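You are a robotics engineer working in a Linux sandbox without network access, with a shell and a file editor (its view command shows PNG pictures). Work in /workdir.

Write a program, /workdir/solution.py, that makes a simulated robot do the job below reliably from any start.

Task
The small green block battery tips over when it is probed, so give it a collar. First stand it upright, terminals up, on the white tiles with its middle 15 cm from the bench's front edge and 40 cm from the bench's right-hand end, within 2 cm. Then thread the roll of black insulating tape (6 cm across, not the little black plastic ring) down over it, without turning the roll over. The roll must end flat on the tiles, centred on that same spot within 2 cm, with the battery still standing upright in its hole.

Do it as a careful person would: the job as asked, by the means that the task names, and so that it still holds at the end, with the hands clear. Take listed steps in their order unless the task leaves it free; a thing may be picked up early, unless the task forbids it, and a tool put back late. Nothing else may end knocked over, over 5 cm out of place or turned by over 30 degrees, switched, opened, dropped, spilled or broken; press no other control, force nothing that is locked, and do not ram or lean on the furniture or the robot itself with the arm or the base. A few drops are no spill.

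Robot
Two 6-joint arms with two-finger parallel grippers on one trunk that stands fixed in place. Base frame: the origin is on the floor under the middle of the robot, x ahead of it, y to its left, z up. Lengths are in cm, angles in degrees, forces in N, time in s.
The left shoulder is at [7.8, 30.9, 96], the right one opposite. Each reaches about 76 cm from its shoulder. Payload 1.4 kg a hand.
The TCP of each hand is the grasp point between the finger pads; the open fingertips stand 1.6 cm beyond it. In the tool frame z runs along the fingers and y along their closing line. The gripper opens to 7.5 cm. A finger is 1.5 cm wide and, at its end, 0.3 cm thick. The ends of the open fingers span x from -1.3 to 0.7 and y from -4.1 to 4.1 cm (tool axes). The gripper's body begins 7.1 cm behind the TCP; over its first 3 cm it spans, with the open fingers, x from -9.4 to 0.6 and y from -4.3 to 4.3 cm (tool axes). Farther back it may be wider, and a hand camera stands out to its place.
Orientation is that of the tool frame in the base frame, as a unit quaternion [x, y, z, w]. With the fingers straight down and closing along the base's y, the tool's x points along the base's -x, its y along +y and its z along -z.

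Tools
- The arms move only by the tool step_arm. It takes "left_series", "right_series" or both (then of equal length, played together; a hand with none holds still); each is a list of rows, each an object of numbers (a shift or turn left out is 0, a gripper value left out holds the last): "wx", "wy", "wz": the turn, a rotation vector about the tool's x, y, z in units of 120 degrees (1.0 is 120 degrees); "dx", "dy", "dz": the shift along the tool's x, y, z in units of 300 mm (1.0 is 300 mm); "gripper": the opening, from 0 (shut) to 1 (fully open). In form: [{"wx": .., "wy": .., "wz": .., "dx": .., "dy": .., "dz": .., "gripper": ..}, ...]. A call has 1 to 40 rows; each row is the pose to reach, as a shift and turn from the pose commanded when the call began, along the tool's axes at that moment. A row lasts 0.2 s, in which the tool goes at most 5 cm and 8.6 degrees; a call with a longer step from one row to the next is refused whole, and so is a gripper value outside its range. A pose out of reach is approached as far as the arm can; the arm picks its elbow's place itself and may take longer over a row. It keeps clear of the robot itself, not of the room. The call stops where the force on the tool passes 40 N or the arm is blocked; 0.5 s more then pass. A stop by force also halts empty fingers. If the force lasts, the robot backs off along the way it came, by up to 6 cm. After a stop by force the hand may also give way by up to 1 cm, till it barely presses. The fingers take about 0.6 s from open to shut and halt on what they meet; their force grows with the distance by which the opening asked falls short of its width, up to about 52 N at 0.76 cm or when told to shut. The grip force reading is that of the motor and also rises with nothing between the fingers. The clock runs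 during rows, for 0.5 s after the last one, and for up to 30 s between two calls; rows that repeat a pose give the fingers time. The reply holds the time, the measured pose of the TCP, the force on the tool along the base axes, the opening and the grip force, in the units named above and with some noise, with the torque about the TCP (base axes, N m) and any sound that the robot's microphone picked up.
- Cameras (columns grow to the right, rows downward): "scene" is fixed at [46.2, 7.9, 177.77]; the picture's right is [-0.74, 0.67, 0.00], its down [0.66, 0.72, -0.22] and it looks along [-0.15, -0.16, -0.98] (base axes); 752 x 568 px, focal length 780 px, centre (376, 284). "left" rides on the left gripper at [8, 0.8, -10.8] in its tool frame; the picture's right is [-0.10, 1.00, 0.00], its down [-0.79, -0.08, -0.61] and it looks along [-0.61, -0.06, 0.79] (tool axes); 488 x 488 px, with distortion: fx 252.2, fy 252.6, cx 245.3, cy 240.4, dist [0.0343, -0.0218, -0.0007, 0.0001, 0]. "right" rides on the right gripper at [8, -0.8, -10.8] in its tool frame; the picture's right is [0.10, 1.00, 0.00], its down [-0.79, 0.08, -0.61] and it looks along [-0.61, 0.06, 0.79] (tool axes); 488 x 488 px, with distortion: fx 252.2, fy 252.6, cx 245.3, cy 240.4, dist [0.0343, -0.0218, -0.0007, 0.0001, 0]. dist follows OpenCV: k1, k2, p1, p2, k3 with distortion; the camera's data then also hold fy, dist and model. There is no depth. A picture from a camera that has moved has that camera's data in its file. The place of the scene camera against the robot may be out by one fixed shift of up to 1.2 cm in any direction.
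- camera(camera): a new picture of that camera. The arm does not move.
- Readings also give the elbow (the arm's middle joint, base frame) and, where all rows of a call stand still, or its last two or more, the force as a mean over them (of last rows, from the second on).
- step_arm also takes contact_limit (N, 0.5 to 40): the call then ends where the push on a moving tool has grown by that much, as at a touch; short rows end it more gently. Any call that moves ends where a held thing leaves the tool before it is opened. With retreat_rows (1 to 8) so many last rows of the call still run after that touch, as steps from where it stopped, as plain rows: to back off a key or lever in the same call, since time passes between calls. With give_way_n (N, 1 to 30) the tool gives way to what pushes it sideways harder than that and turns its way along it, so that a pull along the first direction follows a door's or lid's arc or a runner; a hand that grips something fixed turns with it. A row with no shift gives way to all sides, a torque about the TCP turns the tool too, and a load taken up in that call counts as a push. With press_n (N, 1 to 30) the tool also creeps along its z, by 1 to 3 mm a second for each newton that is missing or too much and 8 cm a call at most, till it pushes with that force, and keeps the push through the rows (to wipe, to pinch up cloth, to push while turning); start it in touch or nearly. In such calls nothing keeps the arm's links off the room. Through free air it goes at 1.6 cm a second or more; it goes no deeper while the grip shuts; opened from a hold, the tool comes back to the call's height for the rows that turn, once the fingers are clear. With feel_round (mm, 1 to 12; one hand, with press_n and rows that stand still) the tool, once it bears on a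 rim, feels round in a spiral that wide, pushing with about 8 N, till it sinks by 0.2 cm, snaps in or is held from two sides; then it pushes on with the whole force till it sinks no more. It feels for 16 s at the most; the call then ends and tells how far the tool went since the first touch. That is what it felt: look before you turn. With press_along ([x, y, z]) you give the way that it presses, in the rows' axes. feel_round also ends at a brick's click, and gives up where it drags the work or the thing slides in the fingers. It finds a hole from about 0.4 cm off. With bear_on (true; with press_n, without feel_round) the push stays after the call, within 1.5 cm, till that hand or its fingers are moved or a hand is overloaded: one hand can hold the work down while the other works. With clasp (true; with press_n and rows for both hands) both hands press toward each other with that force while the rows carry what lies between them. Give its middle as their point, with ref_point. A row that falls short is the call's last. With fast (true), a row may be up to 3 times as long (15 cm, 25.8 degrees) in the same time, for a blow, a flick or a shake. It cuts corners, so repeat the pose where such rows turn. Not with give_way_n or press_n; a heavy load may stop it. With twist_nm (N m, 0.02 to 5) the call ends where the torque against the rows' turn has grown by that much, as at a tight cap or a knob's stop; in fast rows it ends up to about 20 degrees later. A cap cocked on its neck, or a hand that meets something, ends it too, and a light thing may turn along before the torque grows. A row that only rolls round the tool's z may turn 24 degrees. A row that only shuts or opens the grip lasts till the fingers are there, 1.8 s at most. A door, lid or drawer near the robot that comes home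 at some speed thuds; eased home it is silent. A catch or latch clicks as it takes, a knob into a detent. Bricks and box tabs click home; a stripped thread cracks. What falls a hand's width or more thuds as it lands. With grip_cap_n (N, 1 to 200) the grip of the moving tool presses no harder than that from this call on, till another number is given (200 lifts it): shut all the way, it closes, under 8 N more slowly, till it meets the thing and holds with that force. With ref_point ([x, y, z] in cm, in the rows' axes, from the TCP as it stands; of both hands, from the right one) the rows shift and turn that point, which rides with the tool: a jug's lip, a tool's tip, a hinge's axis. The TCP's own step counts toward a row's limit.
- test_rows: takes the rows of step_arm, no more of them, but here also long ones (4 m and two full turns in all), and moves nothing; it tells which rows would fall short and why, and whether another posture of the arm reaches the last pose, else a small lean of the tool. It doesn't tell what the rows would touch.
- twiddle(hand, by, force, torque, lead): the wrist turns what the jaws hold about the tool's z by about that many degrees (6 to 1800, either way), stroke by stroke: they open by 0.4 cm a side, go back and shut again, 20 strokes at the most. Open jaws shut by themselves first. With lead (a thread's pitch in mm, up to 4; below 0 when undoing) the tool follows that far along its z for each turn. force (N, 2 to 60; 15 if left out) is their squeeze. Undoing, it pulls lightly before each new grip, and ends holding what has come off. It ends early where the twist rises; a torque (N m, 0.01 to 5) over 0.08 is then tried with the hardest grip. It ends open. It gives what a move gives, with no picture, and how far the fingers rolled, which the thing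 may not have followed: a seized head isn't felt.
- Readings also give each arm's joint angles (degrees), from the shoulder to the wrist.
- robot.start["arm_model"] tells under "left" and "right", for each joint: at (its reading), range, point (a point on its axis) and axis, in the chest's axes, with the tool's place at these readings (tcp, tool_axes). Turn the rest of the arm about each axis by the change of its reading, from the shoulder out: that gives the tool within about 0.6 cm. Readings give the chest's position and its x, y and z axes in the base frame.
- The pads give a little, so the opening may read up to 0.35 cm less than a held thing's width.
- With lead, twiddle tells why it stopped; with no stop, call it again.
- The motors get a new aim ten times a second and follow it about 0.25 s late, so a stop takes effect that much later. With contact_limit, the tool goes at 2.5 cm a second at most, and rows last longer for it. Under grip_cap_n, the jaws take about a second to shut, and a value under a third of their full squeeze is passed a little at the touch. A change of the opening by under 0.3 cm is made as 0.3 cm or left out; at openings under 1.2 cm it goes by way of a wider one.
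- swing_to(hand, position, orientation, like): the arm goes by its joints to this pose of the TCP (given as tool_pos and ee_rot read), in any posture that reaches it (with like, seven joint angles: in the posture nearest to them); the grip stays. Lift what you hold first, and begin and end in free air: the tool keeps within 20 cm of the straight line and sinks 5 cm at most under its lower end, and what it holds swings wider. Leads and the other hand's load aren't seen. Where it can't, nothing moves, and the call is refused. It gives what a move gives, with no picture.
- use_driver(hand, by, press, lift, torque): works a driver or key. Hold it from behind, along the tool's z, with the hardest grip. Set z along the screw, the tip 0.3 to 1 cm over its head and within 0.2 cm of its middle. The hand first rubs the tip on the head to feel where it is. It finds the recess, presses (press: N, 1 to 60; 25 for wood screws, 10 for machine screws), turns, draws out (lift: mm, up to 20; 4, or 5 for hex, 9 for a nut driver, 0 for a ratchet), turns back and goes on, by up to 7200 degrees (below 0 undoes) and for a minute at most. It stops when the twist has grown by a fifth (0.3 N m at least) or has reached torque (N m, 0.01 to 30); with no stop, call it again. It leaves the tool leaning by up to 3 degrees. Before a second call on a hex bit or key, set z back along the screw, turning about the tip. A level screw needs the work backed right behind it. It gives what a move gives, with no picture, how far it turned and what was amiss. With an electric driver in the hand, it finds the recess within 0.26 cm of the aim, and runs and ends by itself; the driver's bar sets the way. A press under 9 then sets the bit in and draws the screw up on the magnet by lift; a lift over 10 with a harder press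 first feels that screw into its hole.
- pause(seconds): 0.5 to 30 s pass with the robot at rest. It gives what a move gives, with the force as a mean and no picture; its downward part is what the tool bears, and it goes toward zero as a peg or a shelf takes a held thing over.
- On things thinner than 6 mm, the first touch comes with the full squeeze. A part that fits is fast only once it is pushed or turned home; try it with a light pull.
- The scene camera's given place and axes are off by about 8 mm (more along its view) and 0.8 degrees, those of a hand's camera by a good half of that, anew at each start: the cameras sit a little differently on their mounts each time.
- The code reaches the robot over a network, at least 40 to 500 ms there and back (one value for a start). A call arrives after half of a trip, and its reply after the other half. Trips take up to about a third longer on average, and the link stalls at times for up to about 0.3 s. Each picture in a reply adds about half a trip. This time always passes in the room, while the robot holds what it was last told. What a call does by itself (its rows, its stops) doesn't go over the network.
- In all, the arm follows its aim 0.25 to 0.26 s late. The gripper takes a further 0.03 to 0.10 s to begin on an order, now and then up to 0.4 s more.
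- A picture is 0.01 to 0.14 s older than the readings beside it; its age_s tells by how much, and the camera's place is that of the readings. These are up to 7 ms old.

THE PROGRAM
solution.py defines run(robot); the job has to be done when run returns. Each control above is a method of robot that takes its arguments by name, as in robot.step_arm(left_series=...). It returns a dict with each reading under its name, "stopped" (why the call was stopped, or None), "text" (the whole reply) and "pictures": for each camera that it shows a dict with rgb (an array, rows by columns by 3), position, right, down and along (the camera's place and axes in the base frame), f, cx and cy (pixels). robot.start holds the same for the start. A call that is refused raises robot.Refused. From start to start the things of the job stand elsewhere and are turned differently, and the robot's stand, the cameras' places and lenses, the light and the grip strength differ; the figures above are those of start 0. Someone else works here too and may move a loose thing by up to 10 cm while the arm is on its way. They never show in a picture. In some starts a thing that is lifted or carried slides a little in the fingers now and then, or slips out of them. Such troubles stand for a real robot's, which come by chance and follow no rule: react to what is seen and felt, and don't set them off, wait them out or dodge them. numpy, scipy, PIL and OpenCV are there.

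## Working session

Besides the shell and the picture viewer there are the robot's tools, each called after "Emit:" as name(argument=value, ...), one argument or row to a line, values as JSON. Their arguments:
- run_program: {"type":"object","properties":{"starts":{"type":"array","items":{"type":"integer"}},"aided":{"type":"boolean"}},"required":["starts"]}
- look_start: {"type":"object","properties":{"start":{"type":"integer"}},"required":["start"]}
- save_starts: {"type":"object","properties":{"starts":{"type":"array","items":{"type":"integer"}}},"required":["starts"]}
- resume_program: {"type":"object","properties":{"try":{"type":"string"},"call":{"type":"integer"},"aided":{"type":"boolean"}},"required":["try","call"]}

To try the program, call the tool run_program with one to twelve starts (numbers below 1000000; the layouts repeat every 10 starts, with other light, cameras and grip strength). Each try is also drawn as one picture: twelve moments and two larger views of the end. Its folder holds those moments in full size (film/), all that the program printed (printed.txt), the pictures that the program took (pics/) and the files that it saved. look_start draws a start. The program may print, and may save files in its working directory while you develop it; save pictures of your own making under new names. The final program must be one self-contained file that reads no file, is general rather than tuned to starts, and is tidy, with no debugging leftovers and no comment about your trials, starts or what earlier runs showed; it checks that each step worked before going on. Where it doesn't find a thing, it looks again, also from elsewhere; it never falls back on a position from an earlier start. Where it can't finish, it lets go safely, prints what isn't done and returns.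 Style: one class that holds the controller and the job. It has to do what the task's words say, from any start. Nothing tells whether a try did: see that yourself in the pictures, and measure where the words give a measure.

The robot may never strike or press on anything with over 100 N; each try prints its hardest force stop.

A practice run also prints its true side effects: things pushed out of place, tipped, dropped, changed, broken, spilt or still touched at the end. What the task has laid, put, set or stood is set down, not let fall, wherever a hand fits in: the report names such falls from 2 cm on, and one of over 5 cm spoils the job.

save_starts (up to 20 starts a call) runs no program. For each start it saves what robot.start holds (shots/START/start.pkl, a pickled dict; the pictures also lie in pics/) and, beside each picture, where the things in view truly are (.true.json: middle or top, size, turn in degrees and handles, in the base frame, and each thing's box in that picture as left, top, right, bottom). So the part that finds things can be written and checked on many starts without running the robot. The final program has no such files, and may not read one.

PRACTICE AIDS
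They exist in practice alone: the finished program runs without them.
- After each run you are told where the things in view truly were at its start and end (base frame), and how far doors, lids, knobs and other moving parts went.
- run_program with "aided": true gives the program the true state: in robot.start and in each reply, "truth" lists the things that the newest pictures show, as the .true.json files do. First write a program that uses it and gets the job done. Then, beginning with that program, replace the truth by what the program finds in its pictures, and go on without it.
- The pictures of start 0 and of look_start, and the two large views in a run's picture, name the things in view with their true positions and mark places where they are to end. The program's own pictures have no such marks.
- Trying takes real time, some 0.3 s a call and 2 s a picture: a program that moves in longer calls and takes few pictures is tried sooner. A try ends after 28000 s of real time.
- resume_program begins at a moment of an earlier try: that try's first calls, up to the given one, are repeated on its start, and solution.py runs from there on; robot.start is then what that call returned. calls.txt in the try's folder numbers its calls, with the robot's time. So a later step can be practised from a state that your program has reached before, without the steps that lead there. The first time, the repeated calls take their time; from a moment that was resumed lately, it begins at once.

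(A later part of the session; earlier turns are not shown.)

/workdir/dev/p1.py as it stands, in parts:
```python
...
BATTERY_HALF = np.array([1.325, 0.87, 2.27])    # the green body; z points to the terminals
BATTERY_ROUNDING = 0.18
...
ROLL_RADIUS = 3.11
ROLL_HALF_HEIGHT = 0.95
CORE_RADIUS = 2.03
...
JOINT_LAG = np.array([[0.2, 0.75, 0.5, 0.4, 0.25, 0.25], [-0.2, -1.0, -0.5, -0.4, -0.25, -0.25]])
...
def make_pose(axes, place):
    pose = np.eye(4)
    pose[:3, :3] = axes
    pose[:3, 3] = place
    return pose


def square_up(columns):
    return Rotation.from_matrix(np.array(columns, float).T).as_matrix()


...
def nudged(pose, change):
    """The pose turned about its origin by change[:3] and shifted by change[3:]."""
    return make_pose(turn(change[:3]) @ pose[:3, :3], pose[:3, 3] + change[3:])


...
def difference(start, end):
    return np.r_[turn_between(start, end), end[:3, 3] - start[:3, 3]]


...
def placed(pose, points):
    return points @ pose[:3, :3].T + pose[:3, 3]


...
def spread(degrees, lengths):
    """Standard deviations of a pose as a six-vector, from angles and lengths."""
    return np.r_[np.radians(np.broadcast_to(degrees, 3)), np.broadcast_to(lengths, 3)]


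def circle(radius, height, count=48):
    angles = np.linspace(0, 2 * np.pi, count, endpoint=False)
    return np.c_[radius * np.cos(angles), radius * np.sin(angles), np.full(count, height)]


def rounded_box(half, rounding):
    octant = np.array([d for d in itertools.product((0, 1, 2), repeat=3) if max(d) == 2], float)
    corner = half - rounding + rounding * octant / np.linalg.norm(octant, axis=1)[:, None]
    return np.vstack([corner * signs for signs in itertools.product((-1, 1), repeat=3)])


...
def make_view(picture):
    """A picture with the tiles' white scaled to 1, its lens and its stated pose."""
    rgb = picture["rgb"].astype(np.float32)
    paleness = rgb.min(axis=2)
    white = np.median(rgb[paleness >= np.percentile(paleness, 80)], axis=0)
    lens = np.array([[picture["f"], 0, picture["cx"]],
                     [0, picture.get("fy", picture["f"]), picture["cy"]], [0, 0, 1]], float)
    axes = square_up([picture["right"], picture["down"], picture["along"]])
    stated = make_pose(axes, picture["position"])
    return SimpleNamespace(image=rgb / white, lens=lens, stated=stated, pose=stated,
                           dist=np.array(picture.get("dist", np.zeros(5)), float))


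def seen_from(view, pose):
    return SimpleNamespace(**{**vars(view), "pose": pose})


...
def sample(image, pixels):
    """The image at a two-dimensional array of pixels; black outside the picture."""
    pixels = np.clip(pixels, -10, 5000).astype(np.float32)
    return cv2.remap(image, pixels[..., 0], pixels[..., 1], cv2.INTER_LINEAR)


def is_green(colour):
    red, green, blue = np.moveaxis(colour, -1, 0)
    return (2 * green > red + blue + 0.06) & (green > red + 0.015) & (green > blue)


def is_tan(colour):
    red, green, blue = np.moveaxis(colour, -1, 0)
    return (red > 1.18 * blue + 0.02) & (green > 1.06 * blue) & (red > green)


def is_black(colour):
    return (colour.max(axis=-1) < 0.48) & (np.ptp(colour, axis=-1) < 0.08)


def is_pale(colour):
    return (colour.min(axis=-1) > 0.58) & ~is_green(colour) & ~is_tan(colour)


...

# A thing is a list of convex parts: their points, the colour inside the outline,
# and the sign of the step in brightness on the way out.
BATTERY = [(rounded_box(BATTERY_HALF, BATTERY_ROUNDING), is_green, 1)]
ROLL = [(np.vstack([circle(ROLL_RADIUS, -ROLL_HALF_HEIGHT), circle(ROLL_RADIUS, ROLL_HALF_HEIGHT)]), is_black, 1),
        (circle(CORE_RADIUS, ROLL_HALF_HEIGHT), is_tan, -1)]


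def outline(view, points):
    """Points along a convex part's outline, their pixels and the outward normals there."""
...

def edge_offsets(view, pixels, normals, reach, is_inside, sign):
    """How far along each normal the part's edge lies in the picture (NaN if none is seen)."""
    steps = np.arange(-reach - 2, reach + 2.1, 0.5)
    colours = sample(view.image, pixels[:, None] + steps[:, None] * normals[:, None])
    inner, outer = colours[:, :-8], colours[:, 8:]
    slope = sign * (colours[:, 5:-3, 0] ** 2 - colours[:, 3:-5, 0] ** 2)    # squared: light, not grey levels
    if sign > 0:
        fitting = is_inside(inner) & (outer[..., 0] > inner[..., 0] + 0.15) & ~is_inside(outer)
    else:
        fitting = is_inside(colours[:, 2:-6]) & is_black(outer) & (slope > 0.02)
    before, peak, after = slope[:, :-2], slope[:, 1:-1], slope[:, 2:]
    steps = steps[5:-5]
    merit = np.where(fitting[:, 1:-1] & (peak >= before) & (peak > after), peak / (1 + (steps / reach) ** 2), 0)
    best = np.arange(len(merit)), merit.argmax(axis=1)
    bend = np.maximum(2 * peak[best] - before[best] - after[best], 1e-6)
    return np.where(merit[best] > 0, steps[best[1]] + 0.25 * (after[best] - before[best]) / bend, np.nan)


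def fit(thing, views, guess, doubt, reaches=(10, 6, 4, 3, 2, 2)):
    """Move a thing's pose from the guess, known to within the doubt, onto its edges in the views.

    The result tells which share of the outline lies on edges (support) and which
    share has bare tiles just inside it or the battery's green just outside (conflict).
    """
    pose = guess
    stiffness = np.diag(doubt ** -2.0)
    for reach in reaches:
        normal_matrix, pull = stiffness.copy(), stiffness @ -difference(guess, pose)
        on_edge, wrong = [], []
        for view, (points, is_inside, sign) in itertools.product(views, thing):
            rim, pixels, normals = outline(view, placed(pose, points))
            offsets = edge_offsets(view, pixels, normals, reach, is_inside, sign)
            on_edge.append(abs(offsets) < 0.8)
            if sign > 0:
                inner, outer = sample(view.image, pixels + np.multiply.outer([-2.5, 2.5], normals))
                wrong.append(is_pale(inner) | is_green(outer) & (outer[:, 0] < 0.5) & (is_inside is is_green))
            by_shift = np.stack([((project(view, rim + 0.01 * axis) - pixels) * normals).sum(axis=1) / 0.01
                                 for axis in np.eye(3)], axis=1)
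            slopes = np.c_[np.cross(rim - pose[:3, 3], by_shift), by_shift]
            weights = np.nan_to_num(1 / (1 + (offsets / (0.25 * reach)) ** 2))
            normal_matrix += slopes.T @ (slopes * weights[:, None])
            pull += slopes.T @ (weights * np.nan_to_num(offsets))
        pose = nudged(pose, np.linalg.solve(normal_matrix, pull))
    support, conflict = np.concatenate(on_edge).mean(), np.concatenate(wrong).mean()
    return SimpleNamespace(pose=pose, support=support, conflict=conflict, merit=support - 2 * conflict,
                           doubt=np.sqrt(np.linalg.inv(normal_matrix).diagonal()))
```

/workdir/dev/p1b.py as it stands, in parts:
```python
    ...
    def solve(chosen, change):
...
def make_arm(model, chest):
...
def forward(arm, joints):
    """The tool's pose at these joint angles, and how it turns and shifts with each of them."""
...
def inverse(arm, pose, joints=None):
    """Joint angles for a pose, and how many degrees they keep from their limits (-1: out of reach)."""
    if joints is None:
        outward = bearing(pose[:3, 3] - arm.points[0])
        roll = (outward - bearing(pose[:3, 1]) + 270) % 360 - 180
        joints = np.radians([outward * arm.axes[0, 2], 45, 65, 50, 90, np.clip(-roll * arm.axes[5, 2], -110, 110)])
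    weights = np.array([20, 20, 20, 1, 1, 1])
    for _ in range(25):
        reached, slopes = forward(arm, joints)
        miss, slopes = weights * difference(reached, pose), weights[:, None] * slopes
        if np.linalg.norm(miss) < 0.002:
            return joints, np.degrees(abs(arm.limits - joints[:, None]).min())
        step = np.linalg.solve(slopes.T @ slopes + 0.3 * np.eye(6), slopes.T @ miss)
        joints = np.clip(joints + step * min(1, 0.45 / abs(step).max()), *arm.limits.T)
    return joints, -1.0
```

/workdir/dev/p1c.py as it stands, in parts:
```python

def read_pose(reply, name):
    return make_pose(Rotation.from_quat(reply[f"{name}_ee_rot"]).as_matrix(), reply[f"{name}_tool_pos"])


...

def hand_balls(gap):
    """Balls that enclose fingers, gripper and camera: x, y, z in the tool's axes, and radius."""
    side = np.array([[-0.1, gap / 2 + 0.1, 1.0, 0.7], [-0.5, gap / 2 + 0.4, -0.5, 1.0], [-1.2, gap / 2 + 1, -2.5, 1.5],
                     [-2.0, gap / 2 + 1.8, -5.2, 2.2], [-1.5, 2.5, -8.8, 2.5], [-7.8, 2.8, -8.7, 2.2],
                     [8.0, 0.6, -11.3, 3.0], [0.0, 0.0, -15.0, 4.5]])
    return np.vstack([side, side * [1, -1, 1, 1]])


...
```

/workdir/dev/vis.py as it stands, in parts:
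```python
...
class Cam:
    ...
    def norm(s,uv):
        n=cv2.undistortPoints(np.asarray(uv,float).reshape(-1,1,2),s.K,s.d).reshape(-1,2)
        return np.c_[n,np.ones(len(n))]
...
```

```bash
cd /workdir/dev && mkdir -p bak && cp p1.py p1b.py p1c.py p2.py bak/ && python3 - <<'E'
import re
def sub(path, pairs):
    s=open(path).read()
    for a,b in pairs:
        assert s.count(a)==1,(path,a,s.count(a))
        s=s.replace(a,b)
    open(path,'w').write(s)

sub('p1.py',[
('''    """A picture with the tiles' white scaled to 1, its lens and its stated pose."""''',
 '''    """A picture with the tiles' white scaled to 1, its lens, its pose and a mask of what is in free sight."""'''),
('''    axes = square_up([picture["right"], picture["down"], picture["along"]])
    stated = make_pose(axes, picture["position"])
    return SimpleNamespace(image=rgb / white, lens=lens, stated=stated, pose=stated,
                           dist=np.array(picture.get("dist", np.zeros(5)), float))


def seen_from(view, pose):
    return SimpleNamespace(**{**vars(view), "pose": pose})
''','''    axes = square_up([picture["right"], picture["down"], picture["along"]])
    return SimpleNamespace(image=rgb / white, lens=lens, dist=np.array(picture.get("dist", np.zeros(5)), float),
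                           pose=make_pose(axes, picture["position"]), free=np.ones_like(paleness))


def seen_from(view, pose, **changes):
    return SimpleNamespace(**{**vars(view), "pose": pose, **changes})
'''),
('''# A thing is a list of convex parts: their points, the colour inside the outline,
# and the sign of the step in brightness on the way out.
BATTERY = [(rounded_box(BATTERY_HALF, BATTERY_ROUNDING), is_green, 1)]
ROLL = [(np.vstack([circle(ROLL_RADIUS, -ROLL_HALF_HEIGHT), circle(ROLL_RADIUS, ROLL_HALF_HEIGHT)]), is_black, 1),
        (circle(CORE_RADIUS, ROLL_HALF_HEIGHT), is_tan, -1)]
''','''def is_battery_edge(inner, outer):
    return is_green(inner) & ~is_green(outer) & (outer[..., 0] > np.minimum(inner + 0.15, 1.35 * inner + 0.03)[..., 0])


def is_tape_edge(inner, outer):
    return is_black(inner) & ~is_black(outer) & (outer[..., 0] > inner[..., 0] + 0.15)


def is_core_edge(inner, outer):
    return is_tan(inner) & is_black(outer)


# A thing is a list of convex parts: their points, a test of the colours on both sides
# of the outline, and the sign of the step in brightness on the way out.
BATTERY = [(rounded_box(BATTERY_HALF, BATTERY_ROUNDING), is_battery_edge, 1)]
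ROLL = [(np.vstack([circle(ROLL_RADIUS, -ROLL_HALF_HEIGHT), circle(ROLL_RADIUS, ROLL_HALF_HEIGHT)]), is_tape_edge, 1),
        (circle(CORE_RADIUS, ROLL_HALF_HEIGHT), is_core_edge, -1)]
'''),
('def edge_offsets(view, pixels, normals, reach, is_inside, sign):','def edge_offsets(view, pixels, normals, reach, is_edge, sign):'),
('''    inner, outer = colours[:, :-8], colours[:, 8:]
''',''),
('''        fitting = is_inside(inner) & (outer[..., 0] > inner[..., 0] + 0.15) & ~is_inside(outer)
    else:
        fitting = is_inside(colours[:, 2:-6]) & is_black(outer) & (slope > 0.02)
''','''        fitting = is_edge(colours[:, :-8], colours[:, 8:])
    else:
        fitting = is_edge(colours[:, 2:-6], colours[:, 8:]) & (slope > 0.02)
'''),
('''    The result tells which share of the outline lies on edges (support) and which
    share has bare''','''    The result tells which share of the outline in free sight lies on edges (support) and
    which share has bare'''),
('''        on_edge, wrong = [], []
        for view, (points, is_inside, sign) in itertools.product(views, thing):
            rim, pixels, normals = outline(view, placed(pose, points))
            offsets = edge_offsets(view, pixels, normals, reach, is_inside, sign)
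            on_edge.append(abs(offsets) < 0.8)
            if sign > 0:
                inner, outer = sample(view.image, pixels + np.multiply.outer([-2.5, 2.5], normals))
                wrong.append(is_pale(inner) | is_green(outer) & (outer[:, 0] < 0.5) & (is_inside is is_green))
''','''        in_sight, on_edge, wrong = [], 0, 0
        for view, (points, is_edge, sign) in itertools.product(views, thing):
            rim, pixels, normals = outline(view, placed(pose, points))
            beside = pixels + np.multiply.outer([-2.5, 2.5], normals)
            inner, outer = sample(view.image, beside)
            free = sample(view.free, beside)[1] > 0.5
            offsets = np.where(free, edge_offsets(view, pixels, normals, reach, is_edge, sign), np.nan)
            in_sight += free.tolist()
            on_edge += np.sum(abs(offsets) < 0.8)
            wrong += np.sum(free & is_pale(inner) & (sign > 0))
            wrong += np.sum(free & is_green(outer) & (outer[:, 0] < 0.5) & (thing is BATTERY))
'''),
('''    support, conflict = np.concatenate(on_edge).mean(), np.concatenate(wrong).mean()
    return SimpleNamespace(pose=pose, support=support, conflict=conflict, merit=support - 2 * conflict,
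                           doubt=np.sqrt(np.linalg.inv(normal_matrix).diagonal()))
''','''    support, conflict = np.array([on_edge, wrong]) / max(sum(in_sight), 0.5 * len(in_sight))
    return SimpleNamespace(pose=pose, support=support, conflict=conflict, merit=support - 2 * conflict, views=views)
'''),
])

sub('p1b.py',[
('''    """Joint angles for a pose, and how many degrees they keep from their limits (-1: out of reach)."""''',
 '''    """Joint angles for a pose, and how many degrees they keep from their limits.

    For a pose out of reach: the angles that come nearest, and minus the distance that is left.
    """'''),
('''    weights = np.array([20, 20, 20, 1, 1, 1])
''','''    weights = np.array([20, 20, 20, 1, 1, 1])
    low, high = arm.limits.T
'''),
('''        step = np.linalg.solve(slopes.T @ slopes + 0.3 * np.eye(6), slopes.T @ miss)
        joints = np.clip(joints + step * min(1, 0.45 / abs(step).max()), *arm.limits.T)
    return joints, -1.0
''','''        slopes[:, np.where(miss @ slopes < 0, joints <= low, joints >= high)] = 0
        step = np.linalg.solve(slopes.T @ slopes + 0.3 * np.eye(6), miss @ slopes)
        joints = np.clip(joints + step * 0.45 / max(abs(step).max(), 0.45), low, high)
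        if abs(step).max() < 1e-5:
            break
    return joints, -np.linalg.norm(miss)
'''),
])

s=open('p1c.py').read()
a=s.index('def read_pose'); b=s.index('def hand_balls')
s=s[:a]+'''def read_joints(arm, reply, name):
    """An arm's joint angles, made finer than they are read by the reading of its tool's pose."""
    joints = np.radians(reply[f"{name}_joint angles"])[arm.moving]
    read = make_pose(Rotation.from_quat(reply[f"{name}_ee_rot"]).as_matrix(), reply[f"{name}_tool_pos"])
    reached, slopes = forward(arm, joints)
    weights = np.radians(0.04) / spread(0.07, 0.02)
    miss, slopes = weights * difference(reached, read), weights[:, None] * slopes
    return joints + np.linalg.solve(slopes.T @ slopes + np.eye(6), miss @ slopes)


def make_hand(start, name):
    """All that is known of one arm.

    `joints` are as read and `aim` as commanded; `pose` is the true pose of the tool,
    which the readings miss by `error`; `load` is the pose of what it holds, in the tool's axes.
    """
    arm = make_arm(start["arm_model"][name], start["chest position"])
    joints = read_joints(arm, start, name)
    pose = forward(arm, joints)[0]
    mount = np.linalg.inv(pose) @ make_view(start["pictures"][name]).pose
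    return SimpleNamespace(name=name, arm=arm, joints=joints, aim=joints, pose=pose, gap=start[f"{name}_finger_gap"],
                           stated_mount=mount, mount=mount, lag=np.radians(JOINT_LAG), parked=False,
                           error=np.zeros(12), covariance=None, last_seen=None, held=None, load=None)


def error_slopes(arm, joints):
    """How the tool's pose depends on offsets of the joints, a turn in the tool's axes and a shift."""
    pose, slopes = forward(arm, joints)
    return np.c_[slopes, np.vstack([pose[:3, :3], np.zeros((3, 3))]), np.eye(6)[:, 3:]]


def true_pose(hand, joints):
    return nudged(forward(hand.arm, joints)[0], error_slopes(hand.arm, joints) @ hand.error)


def true_inverse(hand, pose, joints=None):
    """Like inverse, for a pose that the tool is truly to have."""
    if joints is None:
        joints = inverse(hand.arm, pose)[0]
    return inverse(hand.arm, nudged(pose, -error_slopes(hand.arm, joints) @ hand.error), joints)


'''+s[b:]
open('p1c.py','w').write(s)
E
grep -n "read_pose\|\.stated\b\|\.read\b\|commanded" p1*.py p2.py | cut -c1-140
```

```text
p1c.py:16:    `joints` are as read and `aim` as commanded; `pose` is the true pose of the tool,
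p2.py:242:        correction = np.linalg.inv(hand.pose) @ hand.read
p2.py:290:        self.set_read(hand, view.stated @ np.linalg.inv(hand.stated_mount))
p2.py:291:        view.hand, view.read, view.joints = hand, hand.read, hand.joints
p2.py:306:        tool = nudged(view.read, slopes @ hand.error)
p2.py:318:        hand.error = hand.error + gain @ difference(view.read, nudged(tool, change)) - gain @ slopes @ hand.error
p2.py:321:        self.set_read(hand, hand.read)
p2.py:350:            view.pose = view.read @ view.hand.mount
p2.py:351:            view.pose = pivoted(view.pose, view.read[:3, 3], np.r_[squaring_turn(view), 0, 0, 0])
p2.py:495:        hand.read = read
p2.py:503:            self.set_read(hand, read_pose(reply, name))
p2.py:510:            hand.commanded = hand.read
p2.py:533:        hand.commanded, hand.parked = read, False
p2.py:545:        lead = inverse(hand.arm, hand.commanded, joints)[0] - joints
p2.py:557:        commands = in_steps(hand.commanded, commands, 4.5, 8)
p2.py:561:                change = difference(np.eye(4), np.linalg.inv(hand.commanded) @ command) / spread(120, 30)
p2.py:564:            hand.commanded = command
```

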